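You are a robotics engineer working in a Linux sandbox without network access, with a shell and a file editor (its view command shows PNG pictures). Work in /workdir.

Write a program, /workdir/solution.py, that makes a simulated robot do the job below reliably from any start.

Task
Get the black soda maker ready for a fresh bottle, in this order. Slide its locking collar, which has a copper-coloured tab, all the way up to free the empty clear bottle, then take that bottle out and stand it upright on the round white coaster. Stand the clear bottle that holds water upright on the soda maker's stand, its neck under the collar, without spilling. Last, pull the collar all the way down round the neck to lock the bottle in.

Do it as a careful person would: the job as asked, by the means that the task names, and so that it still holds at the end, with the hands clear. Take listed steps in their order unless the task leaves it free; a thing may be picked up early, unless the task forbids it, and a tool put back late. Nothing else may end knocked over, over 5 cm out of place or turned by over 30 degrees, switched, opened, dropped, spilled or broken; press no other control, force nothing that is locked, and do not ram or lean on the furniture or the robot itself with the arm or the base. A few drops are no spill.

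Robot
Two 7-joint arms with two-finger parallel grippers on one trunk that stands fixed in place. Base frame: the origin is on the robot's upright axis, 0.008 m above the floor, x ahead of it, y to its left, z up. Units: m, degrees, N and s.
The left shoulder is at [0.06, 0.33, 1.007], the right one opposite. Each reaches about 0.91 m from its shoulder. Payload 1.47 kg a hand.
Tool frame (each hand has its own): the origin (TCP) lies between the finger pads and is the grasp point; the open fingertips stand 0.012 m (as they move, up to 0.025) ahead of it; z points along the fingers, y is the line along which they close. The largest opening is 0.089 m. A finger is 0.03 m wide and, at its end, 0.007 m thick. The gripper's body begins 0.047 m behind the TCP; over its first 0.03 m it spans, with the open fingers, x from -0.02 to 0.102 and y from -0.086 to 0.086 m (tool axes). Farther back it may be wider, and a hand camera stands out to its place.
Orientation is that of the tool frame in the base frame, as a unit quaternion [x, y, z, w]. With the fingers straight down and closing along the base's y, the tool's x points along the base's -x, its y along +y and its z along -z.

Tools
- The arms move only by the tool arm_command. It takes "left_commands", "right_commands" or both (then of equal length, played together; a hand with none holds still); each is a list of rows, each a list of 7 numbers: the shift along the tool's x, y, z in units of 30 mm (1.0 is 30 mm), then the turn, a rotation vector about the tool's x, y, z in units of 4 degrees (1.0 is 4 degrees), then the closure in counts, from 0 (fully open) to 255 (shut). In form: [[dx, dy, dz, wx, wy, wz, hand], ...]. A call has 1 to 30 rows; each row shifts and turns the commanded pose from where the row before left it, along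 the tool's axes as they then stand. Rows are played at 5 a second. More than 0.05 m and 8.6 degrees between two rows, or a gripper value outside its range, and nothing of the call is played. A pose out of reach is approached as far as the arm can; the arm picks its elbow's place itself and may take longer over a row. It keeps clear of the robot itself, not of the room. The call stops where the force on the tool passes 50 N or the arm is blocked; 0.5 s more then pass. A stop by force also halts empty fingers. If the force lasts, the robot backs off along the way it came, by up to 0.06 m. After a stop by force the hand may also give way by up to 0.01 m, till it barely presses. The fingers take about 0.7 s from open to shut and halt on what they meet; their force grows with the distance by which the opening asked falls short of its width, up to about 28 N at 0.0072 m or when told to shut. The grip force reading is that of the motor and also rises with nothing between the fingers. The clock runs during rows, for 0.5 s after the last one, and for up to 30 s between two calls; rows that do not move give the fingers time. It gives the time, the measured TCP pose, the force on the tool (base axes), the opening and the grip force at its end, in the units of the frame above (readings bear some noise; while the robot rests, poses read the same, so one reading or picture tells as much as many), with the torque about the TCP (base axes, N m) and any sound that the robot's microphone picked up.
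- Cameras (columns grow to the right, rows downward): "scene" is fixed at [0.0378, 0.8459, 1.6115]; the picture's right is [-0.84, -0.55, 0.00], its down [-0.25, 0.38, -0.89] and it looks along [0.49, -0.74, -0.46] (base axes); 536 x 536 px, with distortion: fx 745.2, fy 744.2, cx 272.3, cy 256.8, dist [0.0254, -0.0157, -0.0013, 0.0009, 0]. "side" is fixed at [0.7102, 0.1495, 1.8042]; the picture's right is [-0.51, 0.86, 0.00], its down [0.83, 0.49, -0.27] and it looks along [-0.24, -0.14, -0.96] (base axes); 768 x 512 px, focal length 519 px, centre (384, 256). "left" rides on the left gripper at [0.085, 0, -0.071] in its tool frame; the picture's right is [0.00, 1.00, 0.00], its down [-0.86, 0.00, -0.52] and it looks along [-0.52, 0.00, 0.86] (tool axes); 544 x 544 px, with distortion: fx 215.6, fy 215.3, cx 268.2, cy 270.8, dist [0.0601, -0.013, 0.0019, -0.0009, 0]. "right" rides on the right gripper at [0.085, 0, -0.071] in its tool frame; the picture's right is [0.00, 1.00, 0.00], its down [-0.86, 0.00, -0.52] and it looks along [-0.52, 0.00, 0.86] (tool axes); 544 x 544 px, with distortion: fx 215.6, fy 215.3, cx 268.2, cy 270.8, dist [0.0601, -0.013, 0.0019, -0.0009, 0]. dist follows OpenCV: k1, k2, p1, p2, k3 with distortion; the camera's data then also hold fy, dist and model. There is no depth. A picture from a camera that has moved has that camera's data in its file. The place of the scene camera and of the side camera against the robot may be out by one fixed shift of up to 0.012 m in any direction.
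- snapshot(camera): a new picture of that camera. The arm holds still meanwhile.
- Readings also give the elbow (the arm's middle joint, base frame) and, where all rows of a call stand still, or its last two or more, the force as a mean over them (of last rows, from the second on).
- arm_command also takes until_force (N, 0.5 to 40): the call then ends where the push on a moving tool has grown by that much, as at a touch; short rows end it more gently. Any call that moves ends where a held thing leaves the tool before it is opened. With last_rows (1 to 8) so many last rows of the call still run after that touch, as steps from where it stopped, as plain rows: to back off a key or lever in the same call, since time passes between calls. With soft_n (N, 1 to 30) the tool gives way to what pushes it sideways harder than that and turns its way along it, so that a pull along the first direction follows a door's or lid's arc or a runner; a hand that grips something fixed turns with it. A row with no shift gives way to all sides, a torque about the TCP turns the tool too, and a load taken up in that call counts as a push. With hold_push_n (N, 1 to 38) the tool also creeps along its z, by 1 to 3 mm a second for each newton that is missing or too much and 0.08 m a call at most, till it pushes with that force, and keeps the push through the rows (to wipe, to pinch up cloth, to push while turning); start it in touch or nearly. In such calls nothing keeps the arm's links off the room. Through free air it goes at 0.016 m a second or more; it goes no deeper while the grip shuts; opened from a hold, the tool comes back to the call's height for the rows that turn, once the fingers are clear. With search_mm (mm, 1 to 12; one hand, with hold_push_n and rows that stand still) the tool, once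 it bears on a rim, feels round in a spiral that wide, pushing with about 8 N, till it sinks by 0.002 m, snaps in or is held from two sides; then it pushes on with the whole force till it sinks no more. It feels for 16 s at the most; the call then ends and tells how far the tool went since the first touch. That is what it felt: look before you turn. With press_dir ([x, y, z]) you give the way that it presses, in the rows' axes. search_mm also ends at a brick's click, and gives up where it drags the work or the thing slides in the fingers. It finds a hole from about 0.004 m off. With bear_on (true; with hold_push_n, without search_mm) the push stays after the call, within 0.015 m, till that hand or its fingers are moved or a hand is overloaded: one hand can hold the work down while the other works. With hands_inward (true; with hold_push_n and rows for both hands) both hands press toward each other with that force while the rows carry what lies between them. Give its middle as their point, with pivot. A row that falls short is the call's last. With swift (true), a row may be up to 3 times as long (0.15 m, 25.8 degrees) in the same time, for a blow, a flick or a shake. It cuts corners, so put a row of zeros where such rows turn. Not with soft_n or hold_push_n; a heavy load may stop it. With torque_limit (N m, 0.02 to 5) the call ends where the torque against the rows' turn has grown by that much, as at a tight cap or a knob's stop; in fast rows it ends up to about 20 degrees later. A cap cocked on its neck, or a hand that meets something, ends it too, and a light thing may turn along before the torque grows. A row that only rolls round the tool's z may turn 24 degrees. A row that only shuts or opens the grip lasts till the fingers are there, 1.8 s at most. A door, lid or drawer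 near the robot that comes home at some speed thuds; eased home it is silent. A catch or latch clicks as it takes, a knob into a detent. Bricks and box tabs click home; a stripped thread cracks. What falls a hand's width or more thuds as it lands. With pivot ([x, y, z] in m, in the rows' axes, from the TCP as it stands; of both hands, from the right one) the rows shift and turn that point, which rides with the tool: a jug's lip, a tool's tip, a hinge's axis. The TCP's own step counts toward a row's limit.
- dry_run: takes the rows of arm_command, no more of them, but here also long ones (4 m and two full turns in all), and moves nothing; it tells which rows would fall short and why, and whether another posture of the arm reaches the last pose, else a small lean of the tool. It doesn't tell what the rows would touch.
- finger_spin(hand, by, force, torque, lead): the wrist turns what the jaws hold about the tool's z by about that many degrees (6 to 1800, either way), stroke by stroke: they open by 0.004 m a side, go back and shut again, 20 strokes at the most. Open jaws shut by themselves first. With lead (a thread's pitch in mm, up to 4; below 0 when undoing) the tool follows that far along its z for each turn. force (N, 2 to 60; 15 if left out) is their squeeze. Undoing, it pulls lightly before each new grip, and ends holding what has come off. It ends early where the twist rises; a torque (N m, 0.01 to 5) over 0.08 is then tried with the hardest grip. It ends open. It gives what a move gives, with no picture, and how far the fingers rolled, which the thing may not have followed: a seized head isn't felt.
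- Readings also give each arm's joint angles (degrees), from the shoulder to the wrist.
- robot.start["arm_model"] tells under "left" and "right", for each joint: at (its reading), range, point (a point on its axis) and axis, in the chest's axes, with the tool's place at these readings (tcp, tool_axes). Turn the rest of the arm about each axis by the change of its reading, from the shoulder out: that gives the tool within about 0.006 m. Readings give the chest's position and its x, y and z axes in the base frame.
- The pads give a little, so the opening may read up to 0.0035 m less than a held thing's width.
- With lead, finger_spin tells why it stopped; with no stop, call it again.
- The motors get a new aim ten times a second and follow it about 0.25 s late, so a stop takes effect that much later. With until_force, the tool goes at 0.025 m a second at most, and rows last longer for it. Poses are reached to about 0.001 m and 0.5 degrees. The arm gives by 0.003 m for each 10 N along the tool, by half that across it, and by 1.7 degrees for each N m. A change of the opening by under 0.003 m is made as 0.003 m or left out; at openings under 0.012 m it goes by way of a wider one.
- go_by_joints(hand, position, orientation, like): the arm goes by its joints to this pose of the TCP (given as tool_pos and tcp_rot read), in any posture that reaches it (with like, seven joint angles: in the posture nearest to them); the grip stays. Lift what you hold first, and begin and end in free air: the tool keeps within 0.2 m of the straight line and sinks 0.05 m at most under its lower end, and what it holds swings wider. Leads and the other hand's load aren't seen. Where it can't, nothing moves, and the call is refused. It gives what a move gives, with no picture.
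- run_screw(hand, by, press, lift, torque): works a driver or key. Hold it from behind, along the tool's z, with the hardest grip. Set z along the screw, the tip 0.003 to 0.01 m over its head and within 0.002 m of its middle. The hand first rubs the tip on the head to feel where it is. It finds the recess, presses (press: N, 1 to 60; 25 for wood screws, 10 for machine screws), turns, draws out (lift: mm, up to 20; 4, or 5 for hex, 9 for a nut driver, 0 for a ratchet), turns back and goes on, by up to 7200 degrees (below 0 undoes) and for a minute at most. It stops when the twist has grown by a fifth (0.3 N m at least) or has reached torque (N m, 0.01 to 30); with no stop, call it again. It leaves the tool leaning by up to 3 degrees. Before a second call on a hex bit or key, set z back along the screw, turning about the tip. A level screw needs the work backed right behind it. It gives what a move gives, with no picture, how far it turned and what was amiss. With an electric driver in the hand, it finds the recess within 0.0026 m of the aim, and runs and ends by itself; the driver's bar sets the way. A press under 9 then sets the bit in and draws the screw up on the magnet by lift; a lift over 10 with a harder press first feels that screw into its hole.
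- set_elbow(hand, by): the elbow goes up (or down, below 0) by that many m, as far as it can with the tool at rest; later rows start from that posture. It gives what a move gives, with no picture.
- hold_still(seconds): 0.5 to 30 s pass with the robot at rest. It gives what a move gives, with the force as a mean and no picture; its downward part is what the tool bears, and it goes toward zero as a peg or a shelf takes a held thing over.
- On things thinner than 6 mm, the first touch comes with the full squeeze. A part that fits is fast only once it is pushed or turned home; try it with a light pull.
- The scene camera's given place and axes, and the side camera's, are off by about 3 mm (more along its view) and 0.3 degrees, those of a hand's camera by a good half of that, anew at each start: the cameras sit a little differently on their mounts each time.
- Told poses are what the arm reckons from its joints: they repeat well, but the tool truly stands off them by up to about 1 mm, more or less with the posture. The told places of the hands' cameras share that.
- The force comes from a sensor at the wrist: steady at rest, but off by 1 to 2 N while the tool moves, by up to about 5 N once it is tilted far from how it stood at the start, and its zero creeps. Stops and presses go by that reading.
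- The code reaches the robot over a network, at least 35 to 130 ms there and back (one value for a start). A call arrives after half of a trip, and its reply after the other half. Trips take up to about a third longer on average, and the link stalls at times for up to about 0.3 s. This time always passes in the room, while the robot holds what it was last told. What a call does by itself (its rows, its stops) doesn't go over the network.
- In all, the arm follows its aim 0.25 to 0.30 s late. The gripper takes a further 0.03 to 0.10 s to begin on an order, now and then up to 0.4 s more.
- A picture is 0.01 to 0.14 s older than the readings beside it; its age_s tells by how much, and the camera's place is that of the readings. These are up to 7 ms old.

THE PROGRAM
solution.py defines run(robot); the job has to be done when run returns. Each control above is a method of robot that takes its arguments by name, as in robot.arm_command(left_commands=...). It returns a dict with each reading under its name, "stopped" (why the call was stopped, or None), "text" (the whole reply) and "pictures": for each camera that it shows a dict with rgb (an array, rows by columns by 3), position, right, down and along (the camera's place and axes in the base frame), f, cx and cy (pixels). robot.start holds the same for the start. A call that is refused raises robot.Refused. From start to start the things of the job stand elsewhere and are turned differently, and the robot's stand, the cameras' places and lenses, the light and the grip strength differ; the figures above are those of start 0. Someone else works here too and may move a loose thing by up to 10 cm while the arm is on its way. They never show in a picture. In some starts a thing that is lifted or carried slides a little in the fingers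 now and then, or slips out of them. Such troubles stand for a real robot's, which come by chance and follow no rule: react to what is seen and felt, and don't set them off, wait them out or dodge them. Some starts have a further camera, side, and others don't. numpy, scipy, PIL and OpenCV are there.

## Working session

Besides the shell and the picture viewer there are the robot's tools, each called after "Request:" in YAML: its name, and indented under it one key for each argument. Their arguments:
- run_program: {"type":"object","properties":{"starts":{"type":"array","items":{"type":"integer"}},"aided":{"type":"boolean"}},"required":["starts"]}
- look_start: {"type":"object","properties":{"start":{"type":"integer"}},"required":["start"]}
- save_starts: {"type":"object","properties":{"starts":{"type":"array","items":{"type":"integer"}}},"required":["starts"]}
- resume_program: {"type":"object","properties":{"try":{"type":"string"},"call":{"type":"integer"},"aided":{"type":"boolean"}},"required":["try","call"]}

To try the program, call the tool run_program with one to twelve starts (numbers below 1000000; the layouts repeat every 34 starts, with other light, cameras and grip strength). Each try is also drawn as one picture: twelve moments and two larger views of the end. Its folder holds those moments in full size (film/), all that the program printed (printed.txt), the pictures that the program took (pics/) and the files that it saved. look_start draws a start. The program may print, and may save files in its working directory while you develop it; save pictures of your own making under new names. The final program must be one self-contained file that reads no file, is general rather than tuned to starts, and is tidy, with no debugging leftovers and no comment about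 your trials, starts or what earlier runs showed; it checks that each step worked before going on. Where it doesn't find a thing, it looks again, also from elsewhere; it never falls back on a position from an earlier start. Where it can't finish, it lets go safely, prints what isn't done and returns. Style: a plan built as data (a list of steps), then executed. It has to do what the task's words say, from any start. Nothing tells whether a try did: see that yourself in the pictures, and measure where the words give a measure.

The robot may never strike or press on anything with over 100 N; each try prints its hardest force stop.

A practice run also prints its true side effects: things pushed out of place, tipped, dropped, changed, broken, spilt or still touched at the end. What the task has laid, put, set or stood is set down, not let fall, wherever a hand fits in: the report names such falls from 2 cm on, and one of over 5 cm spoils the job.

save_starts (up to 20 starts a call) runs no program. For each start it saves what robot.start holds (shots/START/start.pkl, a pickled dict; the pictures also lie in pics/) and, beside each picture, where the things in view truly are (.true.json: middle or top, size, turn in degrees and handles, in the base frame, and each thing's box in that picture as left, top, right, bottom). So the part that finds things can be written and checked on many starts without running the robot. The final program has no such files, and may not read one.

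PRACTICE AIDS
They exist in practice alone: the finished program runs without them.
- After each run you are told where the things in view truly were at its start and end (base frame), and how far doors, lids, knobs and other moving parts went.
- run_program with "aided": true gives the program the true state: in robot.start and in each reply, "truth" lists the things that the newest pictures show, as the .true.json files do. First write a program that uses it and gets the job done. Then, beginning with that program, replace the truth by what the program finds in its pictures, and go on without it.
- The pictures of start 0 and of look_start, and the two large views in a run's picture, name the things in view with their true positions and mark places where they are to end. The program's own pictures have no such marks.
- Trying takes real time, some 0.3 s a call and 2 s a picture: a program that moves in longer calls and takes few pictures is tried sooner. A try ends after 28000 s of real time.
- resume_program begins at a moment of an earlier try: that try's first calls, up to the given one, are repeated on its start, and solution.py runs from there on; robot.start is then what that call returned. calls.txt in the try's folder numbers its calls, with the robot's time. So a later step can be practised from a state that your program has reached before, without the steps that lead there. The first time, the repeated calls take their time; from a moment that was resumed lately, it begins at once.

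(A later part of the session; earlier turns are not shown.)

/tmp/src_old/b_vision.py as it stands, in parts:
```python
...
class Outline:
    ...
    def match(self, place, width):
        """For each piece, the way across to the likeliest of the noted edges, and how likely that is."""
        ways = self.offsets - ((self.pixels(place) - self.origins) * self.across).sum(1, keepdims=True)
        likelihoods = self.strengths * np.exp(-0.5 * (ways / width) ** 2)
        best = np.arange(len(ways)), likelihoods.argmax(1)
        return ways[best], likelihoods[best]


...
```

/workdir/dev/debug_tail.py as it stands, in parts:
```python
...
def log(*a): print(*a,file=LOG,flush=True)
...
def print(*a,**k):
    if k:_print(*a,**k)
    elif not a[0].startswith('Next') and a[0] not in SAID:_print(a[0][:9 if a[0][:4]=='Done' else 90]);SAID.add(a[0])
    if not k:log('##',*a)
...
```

```bash
cd /workdir && cat src/b_vision.py src/b_wfind.py
```

```text
# ---------------------------------------------------------------- pictures and outlines

FAINT_EDGE = 3.0            # grey levels per pixel


def sample(image, pixels):
    """An image's values at an array of pixels; 0 outside it."""
    rows = np.float32(pixels).reshape(len(pixels), -1, 2)
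    return cv2.remap(image, rows, None, cv2.INTER_LINEAR).reshape(pixels.shape[:-1] + image.shape[2:])


class View:
    """A picture with its camera."""

    def __init__(self, picture):
        self.eye = np.array(picture["position"], float)
        self.axes = np.array([picture[name] for name in ("right", "down", "along")], float)
        self.focal = np.array([picture["f"], picture.get("fy", picture["f"])])
        self.centre = np.array([picture["cx"], picture["cy"]])
        self.distortion = np.array(picture.get("dist", np.zeros(5)), float)
        self.rgb = np.array(picture["rgb"], np.float32)
        self.clear = np.ones(self.rgb.shape[:2], np.float32)        # 0 where the camera's own hand is in the way
        self.edge_maps = {}

    def project(self, points):
        x, y, depth = np.moveaxis((points - self.eye) @ self.axes.T, -1, 0)
        depth = np.maximum(depth, 0.45 * np.hypot(x, y) + 1e-9)     # puts what is behind outside the picture
        x, y = x / depth, y / depth
        k1, k2, p1, p2, k3 = self.distortion
        r2 = x * x + y * y
        gain = 1.0 + r2 * (k1 + r2 * (k2 + r2 * k3)) + 2.0 * (p1 * y + p2 * x)
        return np.stack([x * gain + p2 * r2, y * gain + p1 * r2], -1) * self.focal + self.centre

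    def ray(self, pixel):
        (fx, fy), (cx, cy) = self.focal, self.centre
        matrix = np.array([[fx, 0.0, cx], [0.0, fy, cy], [0.0, 0.0, 1.0]])
        ray = np.append(cv2.undistortPoints(np.array([[pixel]], float), matrix, self.distortion), 1.0) @ self.axes
        return ray / np.linalg.norm(ray)

    def blank_hand(self, position, rotation, width):
        """Leave out the part of the picture that the camera's own palm and fingers fill."""
        inner = width / 2 - 0.002
        joints = [(inner + 0.010, FINGERTIP_AHEAD - 1.5 * width ** 2), (inner + 0.018, -0.025), (inner + 0.042, -0.060)]
        parts = [[(x, side * y, z) for x in (-0.017, 0.017) for outer, z in link for y in (inner, outer)]
                 for side in (-1, 1) for link in zip(joints, joints[1:])]
        palm = list(product((-0.020, 0.030), (-0.090, 0.090), (-0.060, -0.047)))
        for corners in parts + [palm]:
            pixels = self.project(position + rotation.apply(corners))
            cv2.fillConvexPoly(self.clear, cv2.convexHull(np.int32(pixels)), 0.0)

    @cached_property
    def colours(self):
        """Hue, saturation and value, with the room's light taken as white."""
        smooth = cv2.GaussianBlur(self.rgb, (0, 0), 0.8)
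        low, high = smooth.min(-1), smooth.max(-1)
        pale = (low > 0.7 * high) & (low >= np.percentile(low, 75))
        white = np.median(smooth[pale], 0) if pale.any() else 255.0
        return cv2.cvtColor(smooth / white, cv2.COLOR_RGB2HSV)

    def edge_map(self, blur):
        """Edges as vectors at twice the angle of their normals, so that a jumble of them cancels out."""
        if blur not in self.edge_maps:
            smooth = cv2.GaussianBlur(self.rgb, (0, 0), 0.6)
            dx, dy = (cv2.Scharr(smooth, -1, *order, scale=1 / 32) for order in ((1, 0), (0, 1)))
            parts = np.dstack([part.mean(-1) for part in (dx * dx - dy * dy, 2 * dx * dy, dx * dx + dy * dy)])
            strongest = cv2.dilate(cv2.GaussianBlur(parts[..., 2], (0, 0), 0.8), np.ones((3, 3)))
            edges = parts[..., :2] * (self.clear / (strongest + FAINT_EDGE ** 2))[..., None]
            self.edge_maps[blur] = cv2.GaussianBlur(edges, (0, 0), blur)
        return self.edge_maps[blur]


class Solid:
    """A convex part of a thing: a rounded rectangle, stacked at (height, inset) levels."""

    def __init__(self, front, back, half_width, corner, levels, facets=3, clear=False, slides=False):
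        self.clear, self.slide = clear, slides * UP
        centres = [(back - corner, 1), (front + corner, 1), (front + corner, -1), (back - corner, -1)]
        hull = ConvexHull([(x, side * (half_width - corner), height) + (corner - inset) * heading(90 * quarter + angle)
                           for height, inset in levels for quarter, (x, side) in enumerate(centres)
                           for angle in np.linspace(0.0, 90.0, facets + 1)])
        self.planes = np.unique(hull.equations.round(6), axis=0)
        pieces = []
        for face, opposite in product(range(len(hull.simplices)), range(3)):
            other = hull.neighbors[face, opposite]
            normals = hull.equations[[face, other], :3]
            if face < other and normals[0] @ normals[1] < 0.9999:
                a, b = hull.points[np.delete(hull.simplices[face], opposite)]
                count = int(np.linalg.norm(b - a) / 0.004) + 1
                pieces += [(a + (b - a) * (i + 0.5) / count, (b - a) / count, normals) for i in range(count)]
        self.points, self.spans, self.normals = (np.array(column) for column in zip(*pieces))
        self.sharp = self.normals.prod(1).sum(-1) < 0.5
        self.seen_through = clear & (self.normals[..., 2].max(1) > 0.99)

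    def edges(self, eye, lift):
        """The pieces of edge that show from the eye: their middles, their spans and the way that they slide."""
        facing = np.einsum("nkj,nj->nk", self.normals, eye - lift * self.slide - self.points) > 0
        shown = (facing[:, 0] != facing[:, 1]) | (self.sharp & (facing[:, 0] | self.seen_through))
        return self.points[shown], self.spans[shown], np.tile(self.slide, (shown.sum(), 1))

    def hides(self, points, eye, lift):
        """Which of the points lie in the solid or, unless it is clear, behind it."""
        outside = (points - lift * self.slide) @ self.planes[:, :3].T + self.planes[:, 3] + 0.0005
        if self.clear:
            return outside.max(1) < -0.002
        rate = (eye - points) @ self.planes[:, :3].T + 1e-12
        crossing = -outside / rate
        return np.where(rate < 0, crossing, 0.0).max(1) < np.where(rate > 0, crossing, 1.0).min(1)


def round_solid(*levels, **kind):
    """A solid of (height, radius) levels."""
    widest = max(radius for _, radius in levels)
    return Solid(-widest, widest, widest, widest, [(height, widest - radius) for height, radius in levels], 8, **kind)


class Outline:
    """The pieces of edge that a view shows of a shape (a list of solids) at about the given place."""

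    def __init__(self, shape, place, view):
        self.view = view
        eye = place.to_local(view.eye)
        self.points, spans, self.slides = map(np.vstack, zip(*[solid.edges(eye, place.lift) for solid in shape]))
        shown = ~np.any([solid.hides(self.points + place.lift * self.slides, eye, place.lift) for solid in shape], 0)
        along = self.pixels(place, spans / 2) - self.pixels(place, -spans / 2)
        lengths = np.linalg.norm(along, axis=1)
        kept = shown & (sample(view.clear, self.pixels(place)) > 0.99) & (lengths > 0.1)
        self.share = kept.sum() / max(shown.sum(), 1)
        self.points, self.slides, self.lengths = self.points[kept], self.slides[kept], np.minimum(lengths[kept], 8.0)
        self.along = along[kept] / lengths[kept, None]
        self.across = self.along[:, ::-1] * [1.0, -1.0]

    def positions(self, place, offsets=0.0):
        return place.to_base(self.points + offsets + place.lift * self.slides)

    def pixels(self, place, offsets=0.0):
        return self.view.project(self.positions(place, offsets))

    def crossings(self, place):
        """Where each piece lies, in pixels across its own direction."""
        return (self.pixels(place) * self.across).sum(1)

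    def agreement(self, place, shifts, slack):
        positions, (x, y) = self.positions(place), self.across.T
        blur = max(round(slack * self.view.focal[0] / np.linalg.norm(positions - self.view.eye, axis=1).mean()), 1)
        edges = sample(self.view.edge_map(blur), self.view.project(positions + shifts[:, None])) * blur ** 0.7
        return np.average(edges[..., 0] * (x * x - y * y) + edges[..., 1] * 2 * x * y, 1, self.lengths)

    def edges_nearby(self, place, reach):
        """Crossings and strengths of the picture's edges within reach (pixels) to either side of each piece."""
        steps = np.arange(-reach - 1.0, reach + 1.1, 0.5)
        lines = self.pixels(place)[:, None] + steps[:, None] * self.across[:, None]
        colours = np.mean([sample(self.view.rgb, lines + shift * self.along[:, None]) for shift in range(-2, 3)], 0)
        slopes = np.sqrt(((colours[:, 2:] - colours[:, :-2]) ** 2).mean(-1))
        before, here, after = slopes[:, :-2], slopes[:, 1:-1], slopes[:, 2:]
        peaks = (here > before) & (here >= after) & (sample(self.view.clear, lines[:, 2:-2]) > 0.99)
        offsets = steps[2:-2] + 0.25 * peaks * (after - before) / np.maximum(2 * here - before - after, 1e-6)
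        strengths = peaks * here ** 2 / (here * here.max(1, keepdims=True) + FAINT_EDGE ** 2)
        return self.crossings(place)[:, None] + offsets, strengths


def outlines_of(shape, place, views):
    return [outline for outline in (Outline(shape, place, view) for view in views) if outline.share > 0]


def agreement(shape, place, views, shifts=np.zeros((1, 3)), slack=0.0):
    """For each shift of a shape's place, how well the edges within the slack run along its outline (up to 1)."""
    total, weight = np.zeros(len(shifts)), 0.05 * len(views)
    for outline in outlines_of(shape, place, views):
        total += outline.share * outline.agreement(place, shifts, slack)
        weight += outline.share
    return total / weight


def fit(shape, guess, views, leeway, widths):
    """The place near the guess where the shape's outline lies on edges.

    leeway tells how far each of x, y, z, yaw and lift may be out. Edges pull the outline from less and less far
    away: widths, in pixels.
    """
    steps = np.diag(leeway)[np.flatnonzero(leeway)]
    place, change = guess, np.zeros(len(steps))
    for width in widths:
        outlines = outlines_of(shape, place, views)
        if not outlines:
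            break

        def crossings(at):
            return np.concatenate([outline.crossings(at) for outline in outlines])

        edges, strengths = np.hstack([outline.edges_nearby(place, np.ceil(2.5 * width)) for outline in outlines])
        lengths = np.concatenate([outline.lengths for outline in outlines])
        rates = 100 * (np.array([crossings(place.changed(step / 100)) for step in steps]) - crossings(place))
        for _ in range(6):
            ways = edges - crossings(place)[:, None]
            pulls = strengths * np.exp(-0.5 * (ways / width) ** 2)
            best = np.arange(len(ways)), pulls.argmax(1)
            weighted = rates * pulls[best] * lengths / (20 * width ** 2)
            change += np.linalg.solve(weighted @ rates.T + np.eye(len(steps)), weighted @ ways[best] - change)
            place = guess.changed(change @ steps)
    return place


def best_fit(shape, guesses, views, leeway, widths, least):
    """The best of the fits from these guesses, or None where its agreement is under the least."""
    places = [fit(shape, guess, views, leeway, widths) for guess in guesses]
    scores = [agreement(shape, place, views)[0] for place in places]
    return places[np.argmax(scores)] if max(scores, default=0.0) >= least else None


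# ---------------------------------------------------------------- finding the things

SODA_MAKER = [
    Solid(-0.038, 0.155, 0.061, 0.036, [(0.3046, 0.0), (0.376, 0.0057), (HEAD_TOP, 0.018)]),    # head
    Solid(0.049, 0.157, 0.067, 0.039, [(-0.003, 0.0), (0.306, 0.006)]),                         # column
    Solid(-0.049, 0.157, 0.0665, 0.010, [(-0.0145, 0.0), (-0.004, 0.0), (-0.001, 0.003)]),      # base
    Solid(0.0865, 0.097, 0.0672, 0.0, [(0.027, 0.0), (0.275, 0.0)]),                            # copper strips
    Solid(-0.060, -0.020, 0.019, 0.0, [(0.241, 0.0), (0.250, 0.0)], slides=True),               # tab
    round_solid((0.2284, 0.0357), (0.2348, 0.0357), slides=True),                               # collar's flange
    round_solid((0.233, 0.0302), (0.310, 0.0302), slides=True)]                                 # collar
TAB_MIDDLE = np.array([-0.050, 0.0, 0.2455])
IN_MACHINE = np.array([*product((0.075, 0.135), (-0.04, 0.04), np.arange(0.0, 0.38, 0.06)),
                       *product((-0.015, 0.03), (-0.04, 0.04), (0.32, 0.37))])
AROUND_MACHINE = np.array([*product((-0.04, 0.06, 0.16), (-0.10, 0.10), (0.22, 0.29, 0.36, 0.43))])

BOTTLE = [round_solid((CUP_TOP, BODY_RADIUS), (BODY_TOP, BODY_RADIUS), (0.240, 0.0157), clear=True),
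          round_solid((0.210, NECK_RADIUS), (BOTTLE_TOP, NECK_RADIUS), clear=True)]
SHAPES = {EMPTY: BOTTLE,
          FULL: BOTTLE + [round_solid((CUP_TOP, BODY_RADIUS), (WATER_LEVEL, BODY_RADIUS), clear=True)],
          COASTER: [round_solid((0.0, COASTER_RADIUS), (COASTER_HEIGHT, COASTER_RADIUS))]}


def distinct(scored, gap, count):
    """The best few places of (score, place) pairs that are no nearer to each other than the gap."""
    places = []
    for _, place in sorted(scored, key=lambda pair: -pair[0]):
        if len(places) < count and all(np.linalg.norm(place.position - other.position) > gap for other in places):
            places.append(place)
    return places


def copper_rays(view):
    """Directions to the small copper-coloured patches of a picture."""
    copper = cv2.inRange(view.colours, (22.0, 0.3, 0.2), (55.0, 1.0, 9.0)) & np.uint8(view.clear)
    _, _, sizes, middles = cv2.connectedComponentsWithStats(copper)
    patches = [(area, view.ray(middle)) for (_, _, width, height, area), middle in zip(sizes, middles)
               if area >= 6 and max(width, height) < 0.3 * view.focal[0]]
    return [ray for _, ray in sorted(patches, key=lambda patch: -patch[0])[:30]]


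def copper_points(views):
    """Points near the robot where the rays to copper patches from two views meet."""
    points = []
    for (a, u), (b, v) in combinations([(view.eye, ray) for view in views for ray in copper_rays(view)], 2):
        if a is not b and abs(u @ v) < 0.985:
            s, t = np.linalg.solve([[1.0, -u @ v], [u @ v, -1.0]], [(b - a) @ u, (b - a) @ v])
            p, q = a + s * u, b + t * v
            if min(s, t) > 0.1 and np.linalg.norm(p - q) < 0.02 and level_distance(p, 0.0) < 1.2:
                points.append((p + q) / 2)
    return points


def dark_share(views, points):
    """For each row of points, the share that looks black, of those that the views show."""
    pixels = [view.project(points) for view in views]
    seen = np.array([sample(view.clear, at) for view, at in zip(views, pixels)])
    dark = np.array([sample(view.colours, at)[..., 2] < 0.45 for view, at in zip(views, pixels)])
    return ((dark * seen).sum((0, 2)) + 2.0) / (seen.sum((0, 2)) + 4.0)


def machine_guesses(views):
    """Likely places of the soda maker: copper at the tab, and a black body that stands out."""
    guesses = []
    for tab in copper_points(views):
        yaws = np.degrees(np.arctan2(tab[1], tab[0])) + np.arange(-90.0, 91.0, 9.0)
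        places = [Place(Place(tab, yaw).to_base(-TAB_MIDDLE), yaw) for yaw in yaws]
        body, around = (dark_share(views, np.array([place.to_base(points) for place in places]))
                        for points in (IN_MACHINE, AROUND_MACHINE))
        contrast = 2 * body - around
        guesses.append((contrast.max(), places[contrast.argmax()]))
    return [place.changed([0.0, 0.0, -lift, 0.0, lift])
            for place in distinct(guesses, 0.012, 8) for lift in np.linspace(0.0, COLLAR_TRAVEL, 3)]


def find_machine(guesses, views):
    return best_fit(SODA_MAKER, guesses, views, [0.02, 0.02, 0.02, 10.0, 0.01], (8.0, 4.0, 2.0, 1.2), 0.3)


def find_machine_again(last, views):
    """The soda maker at or close to its last place, with the collar at any height; or None."""
    guesses = [Place(last.position, last.yaw, lift) for lift in np.linspace(0.0, COLLAR_TRAVEL, 5)]
    guesses += [Place(last.position + shift, last.yaw, last.lift) for shift in grid(0.012, 0.012)]
    return best_fit(SODA_MAKER, guesses, views, [0.008, 0.008, 0.004, 0.7, 0.005], (5.0, 2.5, 1.2), 0.3)


def camera_shift(machine, view):
    """How far a fixed camera is from its given place, going by the soda maker in its picture."""
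    seen = best_fit(SODA_MAKER, [machine], [view], [0.008, 0.008, 0.008, 0.0, 0.0], (8.0, 4.0, 2.0, 1.2), 0.22)
    return machine.position - seen.position if seen else np.zeros(3)


def find_standing(shape, views, areas, allowed, least):
    """The foot of an upright round thing in one of the areas, level discs given as (middle, radius); or None."""
    step = 0.005
    shifts, scored = grid(6 * step, step), []
    for middle, radius in areas:
        for tile in middle + grid(radius, 13 * step):
            feet = tile + shifts
            possible = allowed(feet) & (level_distance(feet, middle) <= radius)
            if possible.any():
                scores = agreement(shape, Place(tile), views, shifts[possible], step / 2)
                scored.append((scores.max(), Place(feet[possible][scores.argmax()])))
    place = best_fit(shape, distinct(scored, step, 4), views, [0.005, 0.005, 0.0015, 0.0, 0.0], (3.0, 2.0, 1.2), least)
    return place.position if place else None


def find_held(view, foot):
    """The foot of the bottle between the fingers, which may have slid from where it is expected; or None."""
    guesses = [Place(foot + shift - drop * UP) for shift in grid(0.004, 0.004)[::2] for drop in (0.0, 0.006, 0.012)]
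    place = best_fit(BOTTLE, guesses, [view], [0.004, 0.004, 0.004, 0.0, 0.0], (8.0, 4.0, 2.0), 0.12)
    return place.position if place else None


def looks_light(views, machine, local):
    """Which points, given in the machine's axes, look light or coloured from nearly all sides."""
    seen, dark = np.zeros((2, len(local)))
    for view in views:
        pixels = view.project(machine.to_base(local))
        hidden = np.any([solid.hides(local, machine.to_local(view.eye), machine.lift) for solid in SODA_MAKER], 0)
        shown = (sample(view.clear, pixels) > 0.99) & ~hidden
        _, saturation, value = sample(view.colours, pixels).T
        seen += shown
        dark += shown & (value < 0.5) & (saturation * value < 0.12)
    return dark < 0.3 * seen


def find_clutter(views, machine):
    """Points of the black table top where something lies or stands, and those of them where it is tall."""
    local = grid(0.55, 0.01)
    low = local[looks_light(views, machine, local) & (local[:, 0] < 0.12)]
    tall = low
    for height in (0.05, 0.10):
        tall = tall[looks_light(views, machine, tall + height * UP)] if len(tall) else tall
    return machine.to_base(low), machine.to_base(tall)
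```

```bash
cd /workdir && cat src/c_plan.py; cat dev/debug_tail.py; cat dev/log.sh; ls runs | tail -30
```

```text
# ---------------------------------------------------------------- choosing a hand and its way

SHOULDERS = {"left": np.array([0.06, 0.33, 1.007]), "right": np.array([0.06, -0.33, 1.007])}
WRIST_BACK = 0.247          # from the TCP back to the wrist
GRIP_HEIGHT = NECK_FOOT + FINGER_HALF_WIDTH
GRIP_AHEAD = 0.007          # a neck sits this far ahead of the TCP, which keeps the camera off the bottle
PUSH_AHEAD = 0.018          # the part of the shut fingers that bears on the tab
PUSH_X, STEADY_X = -0.054, -0.006       # where fingers bear on the tab, and on the head, short of its button
MACHINE_BOXES = [((-0.035, -0.063, 0.303), (0.160, 0.063, 0.415)),      # head
                 ((0.055, -0.063, -0.020), (0.160, 0.063, 0.303))]      # column

# A hand's pose: the TCP, the fingers' yaw and their pitch below the level. The camera is underneath.
Pose = namedtuple("Pose", "position yaw pitch", defaults=[0.0])

# An arm and the side to which its wrist is bent (1: away from the other arm, -1: toward it). The wrist's
# joint limits lie between the two, so a job keeps to one stance.
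Stance = namedtuple("Stance", "side bend")
STANCES = [Stance(side, bend) for bend in (1, -1) for side in SHOULDERS]


def orientation(pose):
    return Rotation.from_euler("ZY", [pose.yaw, 90.0 + pose.pitch], degrees=True)


def rest_pose(stance):
    """Where a hand waits and overlooks the work."""
    mirror = np.sign(SHOULDERS[stance.side][1])
    x, y, yaw = (0.36, 0.22, 0.0) if stance.bend > 0 else (0.40, 0.30, -30.0)
    return Pose(np.array([x, mirror * y, 1.16]), mirror * yaw, 50.0)


def rest_joints(stance):
    """Roughly the joint angles of the rest pose with the elbow on top."""
    if stance.bend > 0:
        return [38.0, -58.0, 0.0, 143.0, -32.0, 65.0, -134.0]
    return [-14.0, -52.0, 0.0, 140.0, 33.0, 64.0, 129.0]


def pose_at(point, yaw, back, up=0.0, pitch=0.0):
    return Pose(point - back * heading(yaw) + up * UP, yaw, pitch)


def raised(pose, by):
    return pose._replace(position=pose.position + by * UP)


def look_pose(neck, yaw):
    """From here the camera sees a whole bottle, and the hand is higher than the bottles."""
    return pose_at(neck, yaw, 0.16, 0.075, 40.0)


def neck_visit(machine, neck, yaw):
    """The poses by which a hand comes to a bottle's neck: looking, near, around it.

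    Under the collar it comes in level; elsewhere it comes down at a slant, over the things that stand about.
    """
    rise, pitch = (0.005, 0.0) if level_distance(neck, machine.position) < 0.07 else (0.035, 20.0)
    return [look_pose(neck, yaw), pose_at(neck, yaw, 0.09, rise, pitch), pose_at(neck, yaw, GRIP_AHEAD)]


def push_height(lift, direction):
    """The height over the stand of fingers that bear on the tab: from below (direction 1) or from above (-1)."""
    return lift + (TAB_BOTTOM if direction > 0 else TAB_TOP) - direction * FINGER_HALF_WIDTH


def tab_visit(machine, direction, yaw):
    """The poses of a push at the tab: looking, near, just off the tab, at the collar's stop, drawn back."""
    start = machine.to_base([PUSH_X, 0.0, push_height(machine.lift, direction) - 0.009 * direction])
    end = machine.to_base([PUSH_X, 0.0, push_height(COLLAR_TRAVEL * (direction > 0), direction)])
    return [look_pose(machine.position + GRIP_HEIGHT * UP, yaw), pose_at(start, yaw, 0.07),
            pose_at(start, yaw, PUSH_AHEAD), pose_at(end, yaw, PUSH_AHEAD), pose_at(end, yaw, 0.07, -0.006 * direction)]


def top_visit(machine, yaw, pitch):
    """The poses by which the lower edge of shut fingertips comes down on the machine's head: away, over, on it."""
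    cosine, sine, _ = heading(pitch)
    back, up = FINGERTIP_AHEAD * cosine - FINGER_HALF_WIDTH * sine, FINGERTIP_AHEAD * sine + FINGER_HALF_WIDTH * cosine
    return [pose_at(machine.to_base([STEADY_X, 0.0, HEAD_TOP]), yaw, back + away, up + over, pitch)
            for away, over in ((0.10, 0.05), (0.0, 0.02), (0.0, 0.002))]


def between(a, b, count):
    """Poses from a to b."""
    return [Pose(*(p + (q - p) * t for p, q in zip(a, b))) for t in np.linspace(0.0, 1.0, count)]


def hand_balls(pose, opening):
    """Centres and radii of balls that cover the hand, from camera to wrist, for one pose or an array of them."""
    fingers = [(opening / 2 + 0.002, 0.0, 0.008), (opening / 2 + 0.01, -0.025, 0.012), (0.04 + opening / 3, -0.045, 0.012)]
    body = [(0.025, -0.08, 0.033), (0.015, -0.12, 0.04)]
    camera_and_plug = [(0.08, 0, -0.075, 0.026), (0.045, 0, -0.075, 0.025), (-0.035, 0, -0.105, 0.03)]
    balls = np.array(camera_and_plug + [(0, side * y, z, radius) for side in (-1, 1) for y, z, radius in fingers + body]
                     + [(0, 0, z, 0.05) for z in (-0.17, -0.21, -WRIST_BACK)])
    pitch = np.radians(pose.pitch)
    along = heading(pose.yaw) * np.cos(pitch) - UP * np.sin(pitch)
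    across = heading(pose.yaw + 90.0)
    axes = np.stack([np.cross(across, along), across, along], -2)
    return pose.position[..., None, :] + balls[:, :3] @ axes, balls[:, 3]


def shortfall(gap, wanted):
    """A cost that is 0 from the wanted gap on and 100 at touch."""
    return 100.0 * np.clip(1.0 - gap / wanted, 0.0, None) ** 3


class Room:
    """What a working hand has to keep clear of, and the cost of poses among these things."""

    COST_LIMIT = 100.0

    def __init__(self, machine, bottles, clutter, tall_clutter, stances):
        self.machine, self.bottles, self.stances = machine, bottles, stances
        self.clutter, self.tall_clutter = clutter, tall_clutter
        self.yaws = machine.yaw + np.arange(-70.0, 71.0, 5.0)

    def machine_gap(self, points):
        local = self.machine.to_local(points)
        return np.min([np.linalg.norm(local - np.clip(local, low, high), axis=-1) for low, high in MACHINE_BOXES], 0)

    def pose_cost(self, stance, pose, opening):
        balls, radii = hand_balls(pose, opening)
        cost = shortfall((self.machine_gap(balls) - radii).min(-1), 0.012)
        for foot in self.bottles:
            height = balls[..., 2] - foot[2]
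            beside = level_distance(balls, foot) - np.interp(height, [BODY_TOP, NECK_FOOT], [BODY_RADIUS, NECK_RADIUS])
            gap = np.hypot(np.maximum(beside, 0.0), np.maximum(height - BOTTLE_TOP, 0.0)) - radii
            cost = cost + shortfall(gap.min(-1), 0.035)
        camera = balls[..., 0, :]
        over = np.maximum(camera[..., 2] - self.machine.position[2] - 0.17, 0.0)
        cost = cost + np.minimum(shortfall(np.hypot(nearest(camera, self.tall_clutter), over) - radii[0], 0.035), 12.0)
        resting = rest_pose(next(other for other in self.stances if other.side != stance.side))
        spine = np.linspace(resting.position, hand_balls(resting, WIDE)[0][-1], 4)
        gap = np.min([np.linalg.norm(balls - point, axis=-1) - radii for point in spine], axis=(0, -1))
        cost = cost + shortfall(gap - 0.08, 0.07)
        arm = balls[..., -1, :] - SHOULDERS[stance.side]
        bend = wrapped(pose.yaw - np.degrees(np.arctan2(arm[..., 1], arm[..., 0])))
        bend = bend * stance.bend * np.sign(SHOULDERS[stance.side][1])
        cost = cost + shortfall(bend - 7.0, 24.0) + shortfall(120.0 - bend, 40.0)
        return (cost + shortfall(0.68 - np.linalg.norm(arm, axis=-1), 0.10)
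                + shortfall(level_distance(arm, 0.0) - 0.12, 0.08))

    def way_cost(self, stance, poses, opening):
        """The cost of the worst place on straight moves through the poses."""
        return np.max([self.pose_cost(stance, pose, opening)
                       for a, b in zip(poses, poses[1:]) for pose in between(a, b, 6)], 0)

    def visit_cost(self, stance, poses, opening, slant):
        """The cost of going through the poses at each yaw. Square to the machine and the present stance are best."""
        change = 0.0 if stance in self.stances else 2.0
        return self.way_cost(stance, poses, opening) + ((self.yaws - self.machine.yaw) / slant) ** 2 + change

    def visit_ways(self, poses):
        """(stance, yaw) for going through poses, given for all the yaws, with shut fingers; best first.

        The fingers may be ajar at the second pose and the last, for looking.
        """
        ways = []
        for stance in STANCES:
            cost = np.maximum(self.visit_cost(stance, poses, SHUT, 15.0), self.way_cost(stance, [poses[1], poses[-1]], AJAR))
            ways.append((cost.min(), stance, self.yaws[cost.argmin()]))
        return [way[1:] for way in sorted(ways) if way[0] < self.COST_LIMIT]

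    def routes(self, start, goal):
        """(cost, via point) for carrying a bottle by its neck from start to goal, best first."""
        side = np.cross(UP, goal - start) / max(level_distance(goal, start), 1e-6)
        routes = []
        for part, offset in product((0.3, 0.5, 0.7), np.arange(-0.09, 0.1, 0.03)):
            via = start + part * (goal - start) + offset * side
            points = np.vstack([np.linspace(start, via, 12), np.linspace(via, goal, 12)])
            cost = (offset / 0.03) ** 2 + abs(part - 0.5)
            gaps = [(self.machine_gap(points - 0.15 * UP) - BODY_RADIUS, 0.012)]
            gaps += [(level_distance(points, foot) - 2 * BODY_RADIUS, 0.03) for foot in self.bottles]
            for gap, wanted in gaps:
                cost += shortfall(gap.min(), np.clip(min(gap[0], gap[-1]), 0.002, wanted))
            room = nearest(points, self.clutter)
            cost += min(max(min(room[0], room[-1], BODY_RADIUS + 0.01) - room.min(), 0.0) / 0.003, 8.0)
            if part == 0.5 or abs(offset) > 0.01:
                routes.append((cost, via))
        return sorted(routes, key=lambda route: route[0])[:4]

    def carry_ways(self, start, goal, held=None):
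        """(stance, yaw at the start, via pose, yaw at the goal) between two places of a neck, best first.

        held is the (stance, yaw) of a hand that has the bottle already.
        """
        ways = []
        for stance in [held[0]] if held else STANCES:
            firsts = np.array([held[1]]) if held else self.yaws
            first, last = np.meshgrid(firsts, self.yaws, indexing="ij")
            ends = self.visit_cost(stance, neck_visit(self.machine, goal, self.yaws), AJAR, 25.0)[None, :]
            if not held:
                ends = ends + self.visit_cost(stance, neck_visit(self.machine, start, self.yaws), AJAR, 15.0)[:, None]
            options = []
            for route_cost, via in self.routes(start, goal):
                legs = level_distance(via, start) + 1e-6, level_distance(via, goal) + 1e-6
                middle = first + (last - first) * legs[0] / sum(legs)
                poses = [pose_at(point, yaw, GRIP_AHEAD) for point, yaw in ((start, first), (via, middle), (goal, last))]
                cost = ends + route_cost + self.way_cost(stance, poses, 2 * NECK_RADIUS) + ((last - first) / 45.0) ** 2
                best = np.unravel_index(cost.argmin(), cost.shape)
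                options.append((cost[best], stance, first[best], Pose(via, middle[best]), last[best]))
            ways.append(min(options, key=lambda way: way[0]))
        return [way[1:] for way in sorted(ways, key=lambda way: way[0]) if way[0] < self.COST_LIMIT]




import pickle,io,sys
np.set_printoptions(precision=4,suppress=True,linewidth=200)
LOG=open('log.txt','w')
def log(*a): print(*a,file=LOG,flush=True)
class Spy:
    def __init__(s,robot):
        s.r=robot;s.start=robot.start;s.Refused=robot.Refused;s.meta=[];s.last=robot.start;s.tag='start';s.k='left';s.n=0
        for c in robot.start['pictures']: s.meta.append(dict(cam=c,tag='start',truth=robot.start.get('truth'),read=s.read()))
        s.tag='x'
    def read(s): return {k:v for k,v in s.last.items() if k not in('pictures','text','truth','arm_model')}
    def __getattr__(s,name):
        def f(**kw):
            r=getattr(s.r,name)(**kw);s.n+=1
            fr=sys._getframe(1);st=[]
            while fr and fr.f_code.co_name!='run':st.append(fr.f_code.co_name);fr=fr.f_back
            tag='<'.join([n for n in st if n not in('play','move','go','view','enter','<listcomp>','<genexpr>','<lambda>','put_in_place')][:2])
            if name=='snapshot':
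                s.meta.append(dict(cam=kw['camera'],tag=tag,truth=r.get('truth'),read=s.read()));pickle.dump(s.meta,open('meta.pkl','wb'))
                T=r.get('truth') or []
                log(s.n,'  pic',len(s.meta)-1,kw['camera'],tag,*([[(t['centre'][:2],t['foot_top_z'][0],t['tilt']) for t in T if t['name']=='soda bottle'],[t['centre'][:2] for t in T if 'coaster' in t['name']],[t['now'] for t in T if 'collar' in t['name']]] if T else []))
            elif name=='dry_run': log(s.n,'  dry',r['text'][:150])
            else:
                s.last=r;k=kw.get('hand') or ('left' if 'left_commands' in kw else 'right' if 'right_commands' in kw else s.k);s.k=k
                e=(Rotation.from_quat(r[k+'_tcp_rot']).as_euler('ZYZ',degrees=True)-[0,90,0]).round(1)
                snd=[l for l in r['text'].split('\n') if not l.startswith(('left','right','clock','chest','stop'))]
                log(s.n,tag,k[0],r['clock'],r[k+'_tool_pos'],e[:2],'F',r[k+'_force'],'w',r[k+'_grip_width'],(r['stopped'] or '')[:130],snd or '')
            return r
        return f
def traced(cls,name,show):
    f=getattr(cls,name)
    def g(self,*a,**k):
        try:r=f(self,*a,**k)
        except Setback as e:log('   !',name,e);raise
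        log('   =',name,show(self,r,*a));return r
    setattr(cls,name,g)
_best=best_fit
def best_fit(shape,guesses,views,leeway,widths,least):
    p=_best(shape,guesses,views,leeway,widths,-1) if guesses else None;a=agreement(shape,p,views)[0] if p else 0
    SC.append(round(float(a),2));return p if a>=least else None
SC=[]
def sc():
    r=list(SC);SC.clear();return r
traced(Scene,'note_machine',lambda s,r,*a:'%s %.1f %.4f %s'%(s.stand,s.machine.yaw,s.machine.lift,sc()))
traced(Scene,'see',lambda s,r,n,v:'%s %s %s'%(n,s.feet[n],sc()))
traced(Grip,'watch',lambda s,r:'%s slide %.1f %s'%((s.sightings[-1]*1e3).round(1),(lambda d:d[0]-d[2])(s.sightings[-1]-s.sightings[0])*1e3,sc()))
traced(Job,'push_to_stop',lambda s,r,*a:'%.4f'%r)
traced(Job,'check_in_place',lambda s,r,n,*a:'%s %s'%(n,(s.scene.feet[n]-s.scene.goal(n))[:2]*1e3))
traced(Room,'carry_ways',lambda s,r,*a:[(w[0].side,w[0].bend,round(w[1]-s.machine.yaw),round(w[3]-s.machine.yaw)) for w in r])
SAID=set();_run=run;_print=print
def print(*a,**k):
    if k:_print(*a,**k)
    elif not a[0].startswith('Next') and a[0] not in SAID:_print(a[0][:9 if a[0][:4]=='Done' else 90]);SAID.add(a[0])
    if not k:log('##',*a)
def run(robot): _run(Spy(robot))
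#!/bin/bash
# usage: log.sh run pattern [width]
grep -E "${2:-.}" /workdir/runs/$1/log.txt | sed "s/stopped in row/STOP/; s/(\(left\|right\) hand): the force on the tool changed.*//" | tr -s ' ' | cut -c1-${3:-150}
009_start19
010_start101
010_start102
010_start103
010_start104
010_start105
010_start106
010_start107
010_start108
010_start109
010_start110
011_start101
011_start104
011_start111
011_start112
011_start113
011_start114
011_start115
011_start116
011_start117
011_start118
013_start117
013_start119
013_start120
013_start121
013_start122
013_start123
013_start124
013_start125
013_start126
```

```bash
cd /workdir && grep -n -B14 -A12 "Setback" runs/013_start121/log.txt | sed "s/stopped in row/STOP/" | tr -s ' ' | cut -c1-230 | head -60
```

```text
127-90 pic 39 right watch<g [([0.726, -0.085], 0.782, 0), ([0.647, 0.142], 0.762, 0)] [[0.557, -0.234]] [0.0]
128- = watch [ 1.3 1. -0.1] slide 0.0 [0.42, 0.48]
129-91 lift<carry r 132.5 [0.7166, -0.0845, 1.0276] [-4.9 0. ] F [-0.1, 0.4, -1.4] w 0.0403 
130-92 pic 40 right watch<g [([0.725, -0.085], 0.787, 0), ([0.647, 0.142], 0.762, 0)] [[0.557, -0.234]] [0.0]
131- = watch [2. 0.9 1.1] slide -0.6 [0.44]
132-93 shift<bring r 134.9 [0.6893, -0.1083, 1.0295] [-8.4 -0.5] F [0.9, 1.0, 1.7] w 0.0401 
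133-94 pic 41 right watch<g [([0.705, -0.108], 0.782, 1), ([0.647, 0.142], 0.762, 0)] [[0.557, -0.234]] [0.0001]
134- = watch [ 8.6 2.4 -3.7] slide 10.9 [0.47]
135-95 shift<bring r 136.6 [0.6814, -0.1149, 1.0293] [-9.3 -0.1] F [-0.5, 0.0, 3.9] w 0.0401 STOP 4 (right hand): the force on the tool changed by as much as was asked; the commanded pose now lies on the row's lin 
136-96 turn_back<carry r 137.9 [0.6904, -0.1113, 1.0295] [-9.4 0.3] F [-2.2, -2.4, 4.1] w 0.0401 
137-97 turn_back<carry r 140.1 [0.7177, -0.0866, 1.0302] [-6.2 -0.3] F [-1.4, -4.5, 6.6] w 0.0413 
138-98 set_down<carry r 141.5 [0.7178, -0.0861, 1.03] [-5.8 -0.4] F [-0.2, 0.1, 2.7] w 0.0413 STOP 4 (right hand): the force on the tool changed by as much as was asked; the commanded pose now lies on the row's lin 
139-99 set_down<carry r 143.0 [0.7185, -0.0867, 1.0302] [-5.7 -0.7] F [-0.2, -0.1, 2.1] w 0.0413 STOP 5 (right hand): the force on the tool changed by as much as was asked; the commanded pose now lies on the row's lin 
140-100 set_opening<set_down r 144.4 [0.7184, -0.0854, 1.0297] [-5.8 -0.4] F [-0.4, 0.2, -0.1] w 0.0636 
141:## Setback: STOP 4 (right hand): the force on the tool changed by as much as was asked; the commanded pose now lies on the row's line, as far along as the tool got.
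142-101 step_back<rest r 146.8 [0.6348, -0.0786, 1.0295] [-5.4 0.5] F [-0.3, 0.2, 0.0] w 0.0636 
143-102 step_back<rest r 149.1 [0.5658, -0.0719, 1.0976] [-5.3 40.5] F [0.1, 0.5, -0.2] w 0.0636 
144-103 rest<withdraw r 151.5 [0.3607, -0.2211, 1.1604] [ 0.8 50.5] F [-0.2, 0.8, -0.2] w 0.0883 
145-104 rest<withdraw r 152.4 [0.36, -0.2201, 1.16] [ 0.1 50.1] F [-0.2, 0.6, -0.3] w 0.0883 
146-105 pic 42 left search<survey [([0.704, -0.111], 0.782, 0), ([0.647, 0.142], 0.762, 0)] [[0.557, -0.234]] [0.0002]
147-106 pic 43 right search<survey [([0.704, -0.111], 0.782, 0), ([0.647, 0.142], 0.762, 0)] [[0.557, -0.234]] [0.0002]
148- = note_machine [ 0.7257 -0.0861 0.783 ] -5.2 0.0342 [0.43]
149-107 pic 44 scene fixed_views<see_all [([0.704, -0.111], 0.782, 0), ([0.647, 0.142], 0.762, 0)] [[0.557, -0.234]] [0.0002]
150-108 pic 45 side fixed_views<see_all [([0.704, -0.111], 0.782, 0), ([0.647, 0.142], 0.762, 0)] [[0.557, -0.234]] [0.0002]
151- = see coaster [ 0.5568 -0.2344 0.7629] [0.59]
152- = see water bottle [0.6449 0.1412 0.7638] [0.4]
153- = see empty bottle [ 0.7028 -0.1114 0.7831] [0.29]
```

```bash
cd /workdir && for s in 117 124; do grep -n -B12 -A1 "Setback" runs/013_start$s/log.txt | sed "s/stopped in row/STOP/" | tr -s ' ' | cut -c1-200 | head -40; echo; done
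```

```text
65- = see empty bottle [ 0.7503 -0.0339 0.7783] [0.6]
66- = see empty bottle [ 0.7543 -0.034 0.781 ] [0.49]
67-49 reach_around<carry r 80.6 [0.7472, -0.0338, 1.0201] [-0.5 0. ] F [-1.2, -1.9, 3.4] w 0.064 
68-50 pic 20 right reach_around<carry [([0.756, -0.037], 0.78, 0), ([0.639, 0.115], 0.76, 0)] [[0.626, -0.121]] [0.0]
69-51 set_opening<lift r 82.4 [0.7469, -0.0337, 1.0202] [-0.5 0. ] F [-1.3, -2.0, 3.5] w 0.0405 
70-52 pic 21 right watch<g [([0.757, -0.036], 0.78, 1), ([0.639, 0.115], 0.76, 0)] [[0.626, -0.121]] [0.0]
71- = watch [0.7 1.9 0.3] slide 0.0 [0.34, 0.39]
72-53 lift<carry r 83.6 [0.7468, -0.0337, 1.0252] [-0.5 0. ] F [-0.9, -2.1, 2.4] w 0.0405 
73-54 pic 22 right watch<g [([0.756, -0.036], 0.785, 1), ([0.639, 0.115], 0.76, 0)] [[0.626, -0.121]] [0.0]
74- = watch [ 2.2 3.3 -5.4] slide 7.2 [0.37]
75-55 set_down<carry r 85.6 [0.747, -0.034, 1.0202] [-0.6 0. ] F [-0.9, -2.1, 3.5] w 0.0405 STOP 6 (right hand): the force on the tool changed by as much as was asked; the commanded pose now lies on t
76-56 set_opening<set_down r 87.0 [0.747, -0.034, 1.0202] [-0.5 0. ] F [-0.8, -2.1, 3.3] w 0.0636 
77:## Setback: the empty bottle slid in the fingers.
78-57 step_back<rest r 89.4 [0.6635, -0.0323, 1.0257] [-0.5 0. ] F [-1.1, -2.0, 3.5] w 0.0636 

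67- = see empty bottle [ 0.7651 -0.0554 0.7858] [0.51]
68-50 reach_around<carry r 77.9 [0.7586, -0.0562, 1.0255] [-4.1 0. ] F [-0.1, -0.1, 0.2] w 0.0638 
69-51 pic 20 right reach_around<carry [([0.764, -0.056], 0.786, 0), ([0.67, 0.181], 0.766, 0)] [[0.631, -0.227]] [0.0]
70-52 set_opening<lift r 79.7 [0.7588, -0.0556, 1.0259] [-4. -0.2] F [0.2, 0.0, 0.1] w 0.0407 
71-53 pic 21 right watch<g [([0.764, -0.056], 0.786, 0), ([0.67, 0.181], 0.766, 0)] [[0.631, -0.227]] [0.0]
72- = watch [0.6 0.6 0.8] slide 0.0 [0.45, 0.53]
73-54 lift<carry r 80.9 [0.7586, -0.0554, 1.0324] [-4.1 -0.1] F [-0.1, 0.1, 0.0] w 0.0407 
74-55 pic 22 right watch<g [([0.764, -0.056], 0.786, 0), ([0.67, 0.181], 0.766, 0)] [[0.631, -0.227]] [0.0]
75- = watch [ 0.5 0.5 -5.6] slide 6.3 [0.54]
76-56 set_down<carry r 82.5 [0.7586, -0.0552, 1.0324] [-3.9 -0.1] F [0.1, 0.1, 0.8] w 0.0407 STOP 3 (right hand): the force on the tool changed by as much as was asked; the commanded pose now lies on 
77-57 set_down<carry r 84.1 [0.759, -0.055, 1.0323] [-4. -0.2] F [0.2, 0.1, 0.5] w 0.0407 STOP 5 (right hand): the force on the tool changed by as much as was asked; the commanded pose now lies on the
78-58 set_opening<set_down r 85.5 [0.759, -0.0557, 1.0323] [-3.9 0.1] F [-0.1, 0.1, 0.2] w 0.0638 
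79:## Setback: the empty bottle slid in the fingers.
80-59 step_back<rest r 87.9 [0.6752, -0.0493, 1.0313] [-3.9 0.2] F [0.1, 0.1, 0.4] w 0.0638 
```

```bash
cd /workdir && cat > dev/fz.py <<'E'
import re,glob,sys
for f in sorted(glob.glob('runs/%s*/log.txt'%sys.argv[1])):
    cur=None;prev=None
    for l in open(f):
        m=re.match(r'\d+ (\S+) [lr] .*F \[(.*?)\] w (\S+)',l)
        if not m: continue
        tag=m[1];fz=float(m[2].split(',')[2])
        if tag=='set_opening<lift': cur=[fz-prev];z0=prev
        elif cur is not None:
            if tag.startswith(('lift','shift')): cur.append(fz-z0)
            elif tag.startswith(('set_opening<set_down')): print(f[5:17],' '.join('%.1f'%v for v in cur),'| %.1f'%(fz-z0));cur=None
        prev=fz
E
python3 dev/fz.py 01
```

```text
010_start103 -0.1 -1.5 | 0.1
010_start103 0.0 -6.8 | -0.1
010_start104 -0.1 -2.0 | 0.0
010_start104 0.0 -1.4 | 0.3
010_start104 0.0 -0.9 | 0.4
010_start104 0.1 -0.5 | 0.3
010_start104 0.1 -1.6 | 0.2
010_start104 0.2 -1.0 | 0.4
010_start104 0.2 -1.0 | 0.1
010_start104 -0.2 -1.5 | -0.4
010_start104 0.2 -1.2 | 0.3
010_start104 0.9 -0.9 | 0.7
010_start104 -0.1 -1.7 | -0.1
010_start104 0.1 -0.8 | 0.2
010_start104 0.0 -1.4 | 0.4
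010_start104 -0.4 -1.8 | -0.1
010_start104 -0.2 -1.0 | -0.2
010_start105 0.0 -1.5 | -0.1
010_start105 0.0 -0.1 | -0.1
010_start105 2.8 -6.3 | 0.2
010_start106 0.2 -1.4 | 0.2
010_start106 2.6 -0.2 | -0.1
010_start106 0.4 -6.9 | 0.2
010_start108 0.0 -1.0 | 0.1
010_start108 0.2 -7.0 | 0.3
010_start109 0.0 -1.3 | 0.0
010_start109 0.3 -7.0 | 0.1
010_start110 0.1 -1.4 | 0.1
010_start110 -0.1 -7.2 | 0.0
011_start101 0.0 -1.4 | -0.3
011_start101 0.0 -7.2 | -0.3
011_start101 -0.1 -7.4 | -0.2
011_start101 -0.2 -7.2 | -0.4
011_start101 0.3 -6.9 | 0.0
011_start104 0.0 -1.5 | -0.2
011_start104 0.2 -6.7 | 0.1
011_start111 0.0 -1.4 | -0.1
011_start111 0.8 -6.6 | 0.3
011_start112 -0.1 -1.3 | -0.2
011_start112 -0.1 -6.9 | 0.3
011_start113 -0.2 -1.7 | -0.4
011_start113 -0.3 -7.1 | -0.8
011_start114 -0.1 -1.5 | 0.0
011_start114 0.3 -6.6 | -0.2
011_start115 0.3 -1.4 | 0.1
011_start115 -0.2 -7.3 | -0.2
011_start116 0.1 -1.2 | 0.2
011_start116 0.2 -6.7 | 1.4
011_start117 -0.1 -1.5 | 0.2
011_start118 0.1 -1.5 | 0.4
011_start118 0.3 -6.7 | -0.3
013_start117 0.1 -1.0 | -0.1
013_start117 -0.3 -1.8 -1.8 -2.0 -1.8 -1.6 | -0.6
013_start117 0.5 -7.1 -6.9 -7.1 -7.3 -6.4 -7.2 -6.8 | 0.1
013_start119 0.0 -1.7 -1.2 -2.0 -1.8 -2.1 | -0.5
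013_start119 -0.1 -7.2 -7.0 -7.0 -7.1 -6.6 | -0.7
013_start120 0.3 -1.0 -1.0 -1.2 -1.1 -1.0 -1.3 -1.3 | 0.3
013_start120 0.2 -7.1 -6.8 -6.9 -6.8 -6.9 -6.9 -7.0 -6.9 -6.7 | 0.1
013_start121 0.5 -6.4 -6.3 -6.7 -6.2 -6.4 -6.7 -6.7 -7.0 | 0.2
013_start121 -0.1 -1.5 1.6 3.8 | -0.2
013_start121 0.3 -1.2 -1.1 -0.8 -0.8 -1.1 -0.9 -1.0 | 0.3
013_start121 2.4 -6.8 -6.7 -6.8 -6.6 -6.7 -6.7 -6.8 -6.7 | 0.3
013_start122 0.4 -1.4 -1.1 -1.2 -1.2 -1.4 -0.6 -1.3 | 0.4
013_start122 -1.7 -6.9 -6.4 -7.0 -7.0 -6.8 -6.6 -6.8 | 0.2
013_start123 0.0 -1.1 -1.2 -1.4 -1.2 -1.1 -1.3 -0.9 | 0.1
013_start123 0.2 -6.9 -6.8 -6.7 -6.9 -7.2 -6.5 -6.5 | 0.3
013_start124 -0.1 -0.2 | 0.0
013_start124 0.2 -1.6 -1.1 -1.1 -1.3 -1.2 -1.1 -1.1 | 0.4
013_start124 -0.1 -7.1 -7.0 -6.7 -7.1 -7.0 -7.0 -7.0 -7.0 -6.9 | -0.1
013_start125 2.1 -1.6 -1.6 -1.6 -1.5 -1.5 -1.4 -1.3 | -0.1
013_start125 0.1 -7.2 -6.7 -7.0 -7.5 -7.3 -7.1 -7.3 | 0.2
013_start126 -0.1 -1.8 -2.1 -1.6 -1.6 -1.6 | 0.0
013_start126 0.7 -6.7 -6.6 -6.8 -6.6 -6.7 -6.9 -6.8 -7.1 -7.2 | -0.1
```

```bash
cd /workdir && for s in 105 106; do grep -n -B6 -A6 "Setback" runs/010_start$s/log.txt | sed "s/stopped in row/STOP/" | tr -s ' ' | cut -c1-170 | head -16; echo; done
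```

```text
145-102 pic 44 left reach_around<carry [([0.578, -0.106], 0.773, 0), ([0.608, 0.319], 0.767, 0)] [[0.578, -0.105]] [0.0]
146-103 set_opening<lift l 139.2 [0.6006, 0.3174, 1.0067] [16.7 -0.1] F [-1.5, 0.4, 2.0] w 0.0405 
147-104 pic 45 left watch<g [([0.578, -0.106], 0.773, 0), ([0.608, 0.319], 0.767, 0)] [[0.578, -0.105]] [0.0]
148- = watch [-0.3 -1.2 -0.7] slide 0.0 [0.51, 0.5]
149-105 lift<carry l 141.2 [0.6013, 0.3177, 1.0335] [16.8 -0.4] F [-1.1, 0.4, 1.9] w 0.0076 STOP 6 (left hand): the held thing left the tool; the commanded pose is now th
150-106 set_opening<set_down l 142.7 [0.6013, 0.3176, 1.0335] [16.8 -0.4] F [-1.2, 0.5, 1.9] w 0.0639 
151:## Setback: the left hand met something on its way.
152-107 step_back<rest l 145.7 [0.5218, 0.2936, 1.0408] [17. 19.8] F [-1.1, 0.3, 1.6] w 0.0639 
153-108 step_back<rest l 147.0 [0.4547, 0.2733, 1.0812] [16.7 40.1] F [-1.2, 0.1, 1.4] w 0.0639 
154-109 rest<withdraw l 148.6 [0.3599, 0.2195, 1.1594] [ 0.5 50. ] F [-0.6, 0.5, 0.9] w 0.0888 
155-110 rest<withdraw l 149.3 [0.36, 0.2202, 1.1596] [-0.1 50. ] F [-0.8, 0.2, 1.2] w 0.0888 
156-111 pic 46 left search<survey [([0.578, -0.106], 0.773, 0), ([0.61, 0.323], 0.767, 0)] [[0.578, -0.105]] [0.0]
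157-112 pic 47 right search<survey [([0.578, -0.106], 0.773, 0), ([0.61, 0.323], 0.767, 0)] [[0.578, -0.105]] [0.0]

139-98 pic 42 left reach_around<carry [([0.55, -0.182], 0.784, 0), ([0.617, 0.202], 0.778, 0)] [[0.547, -0.18]] [0.0]
140-99 set_opening<lift l 139.7 [0.6081, 0.2008, 1.0171] [5. 0.] F [0.1, 2.9, 2.6] w 0.0427 
141-100 pic 43 left watch<g [([0.55, -0.182], 0.784, 0), ([0.617, 0.201], 0.778, 0)] [[0.547, -0.18]] [0.0]
142- = watch [ 0.7 -0. 4.4] slide 0.0 [0.46, 0.49]
143-101 lift<carry l 141.8 [0.6085, 0.2001, 1.0436] [ 5. -0.2] F [1.3, 0.9, -0.2] w 0.0151 STOP 6 (left hand): the held thing left the tool; the commanded pose is now the
144-102 set_opening<set_down l 143.6 [0.6082, 0.1999, 1.0439] [ 4.9 -0.2] F [1.7, 1.4, -0.1] w 0.0641 
145:## Setback: the left hand met something on its way.
146-103 step_back<rest l 146.4 [0.5259, 0.1936, 1.0516] [ 5.1 19.9] F [1.1, 1.5, -0.3] w 0.0641 
147-104 step_back<rest l 147.9 [0.4556, 0.1875, 1.0914] [ 5.1 40. ] F [0.5, 1.2, -0.4] w 0.0641 
148-105 rest<withdraw l 149.5 [0.3596, 0.2207, 1.1591] [-0.3 49.9] F [0.6, 1.0, 0.0] w 0.0888 
149-106 rest<withdraw l 150.4 [0.36, 0.2196, 1.1602] [-0.2 50. ] F [0.6, 1.0, 0.0] w 0.0888 
150-107 pic 44 left search<survey [([0.55, -0.182], 0.784, 0), ([0.616, 0.208], 0.778, 0)] [[0.547, -0.18]] [0.0]
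151-108 pic 45 right search<survey [([0.55, -0.182], 0.784, 0), ([0.616, 0.208], 0.778, 0)] [[0.547, -0.18]] [0.0]
```

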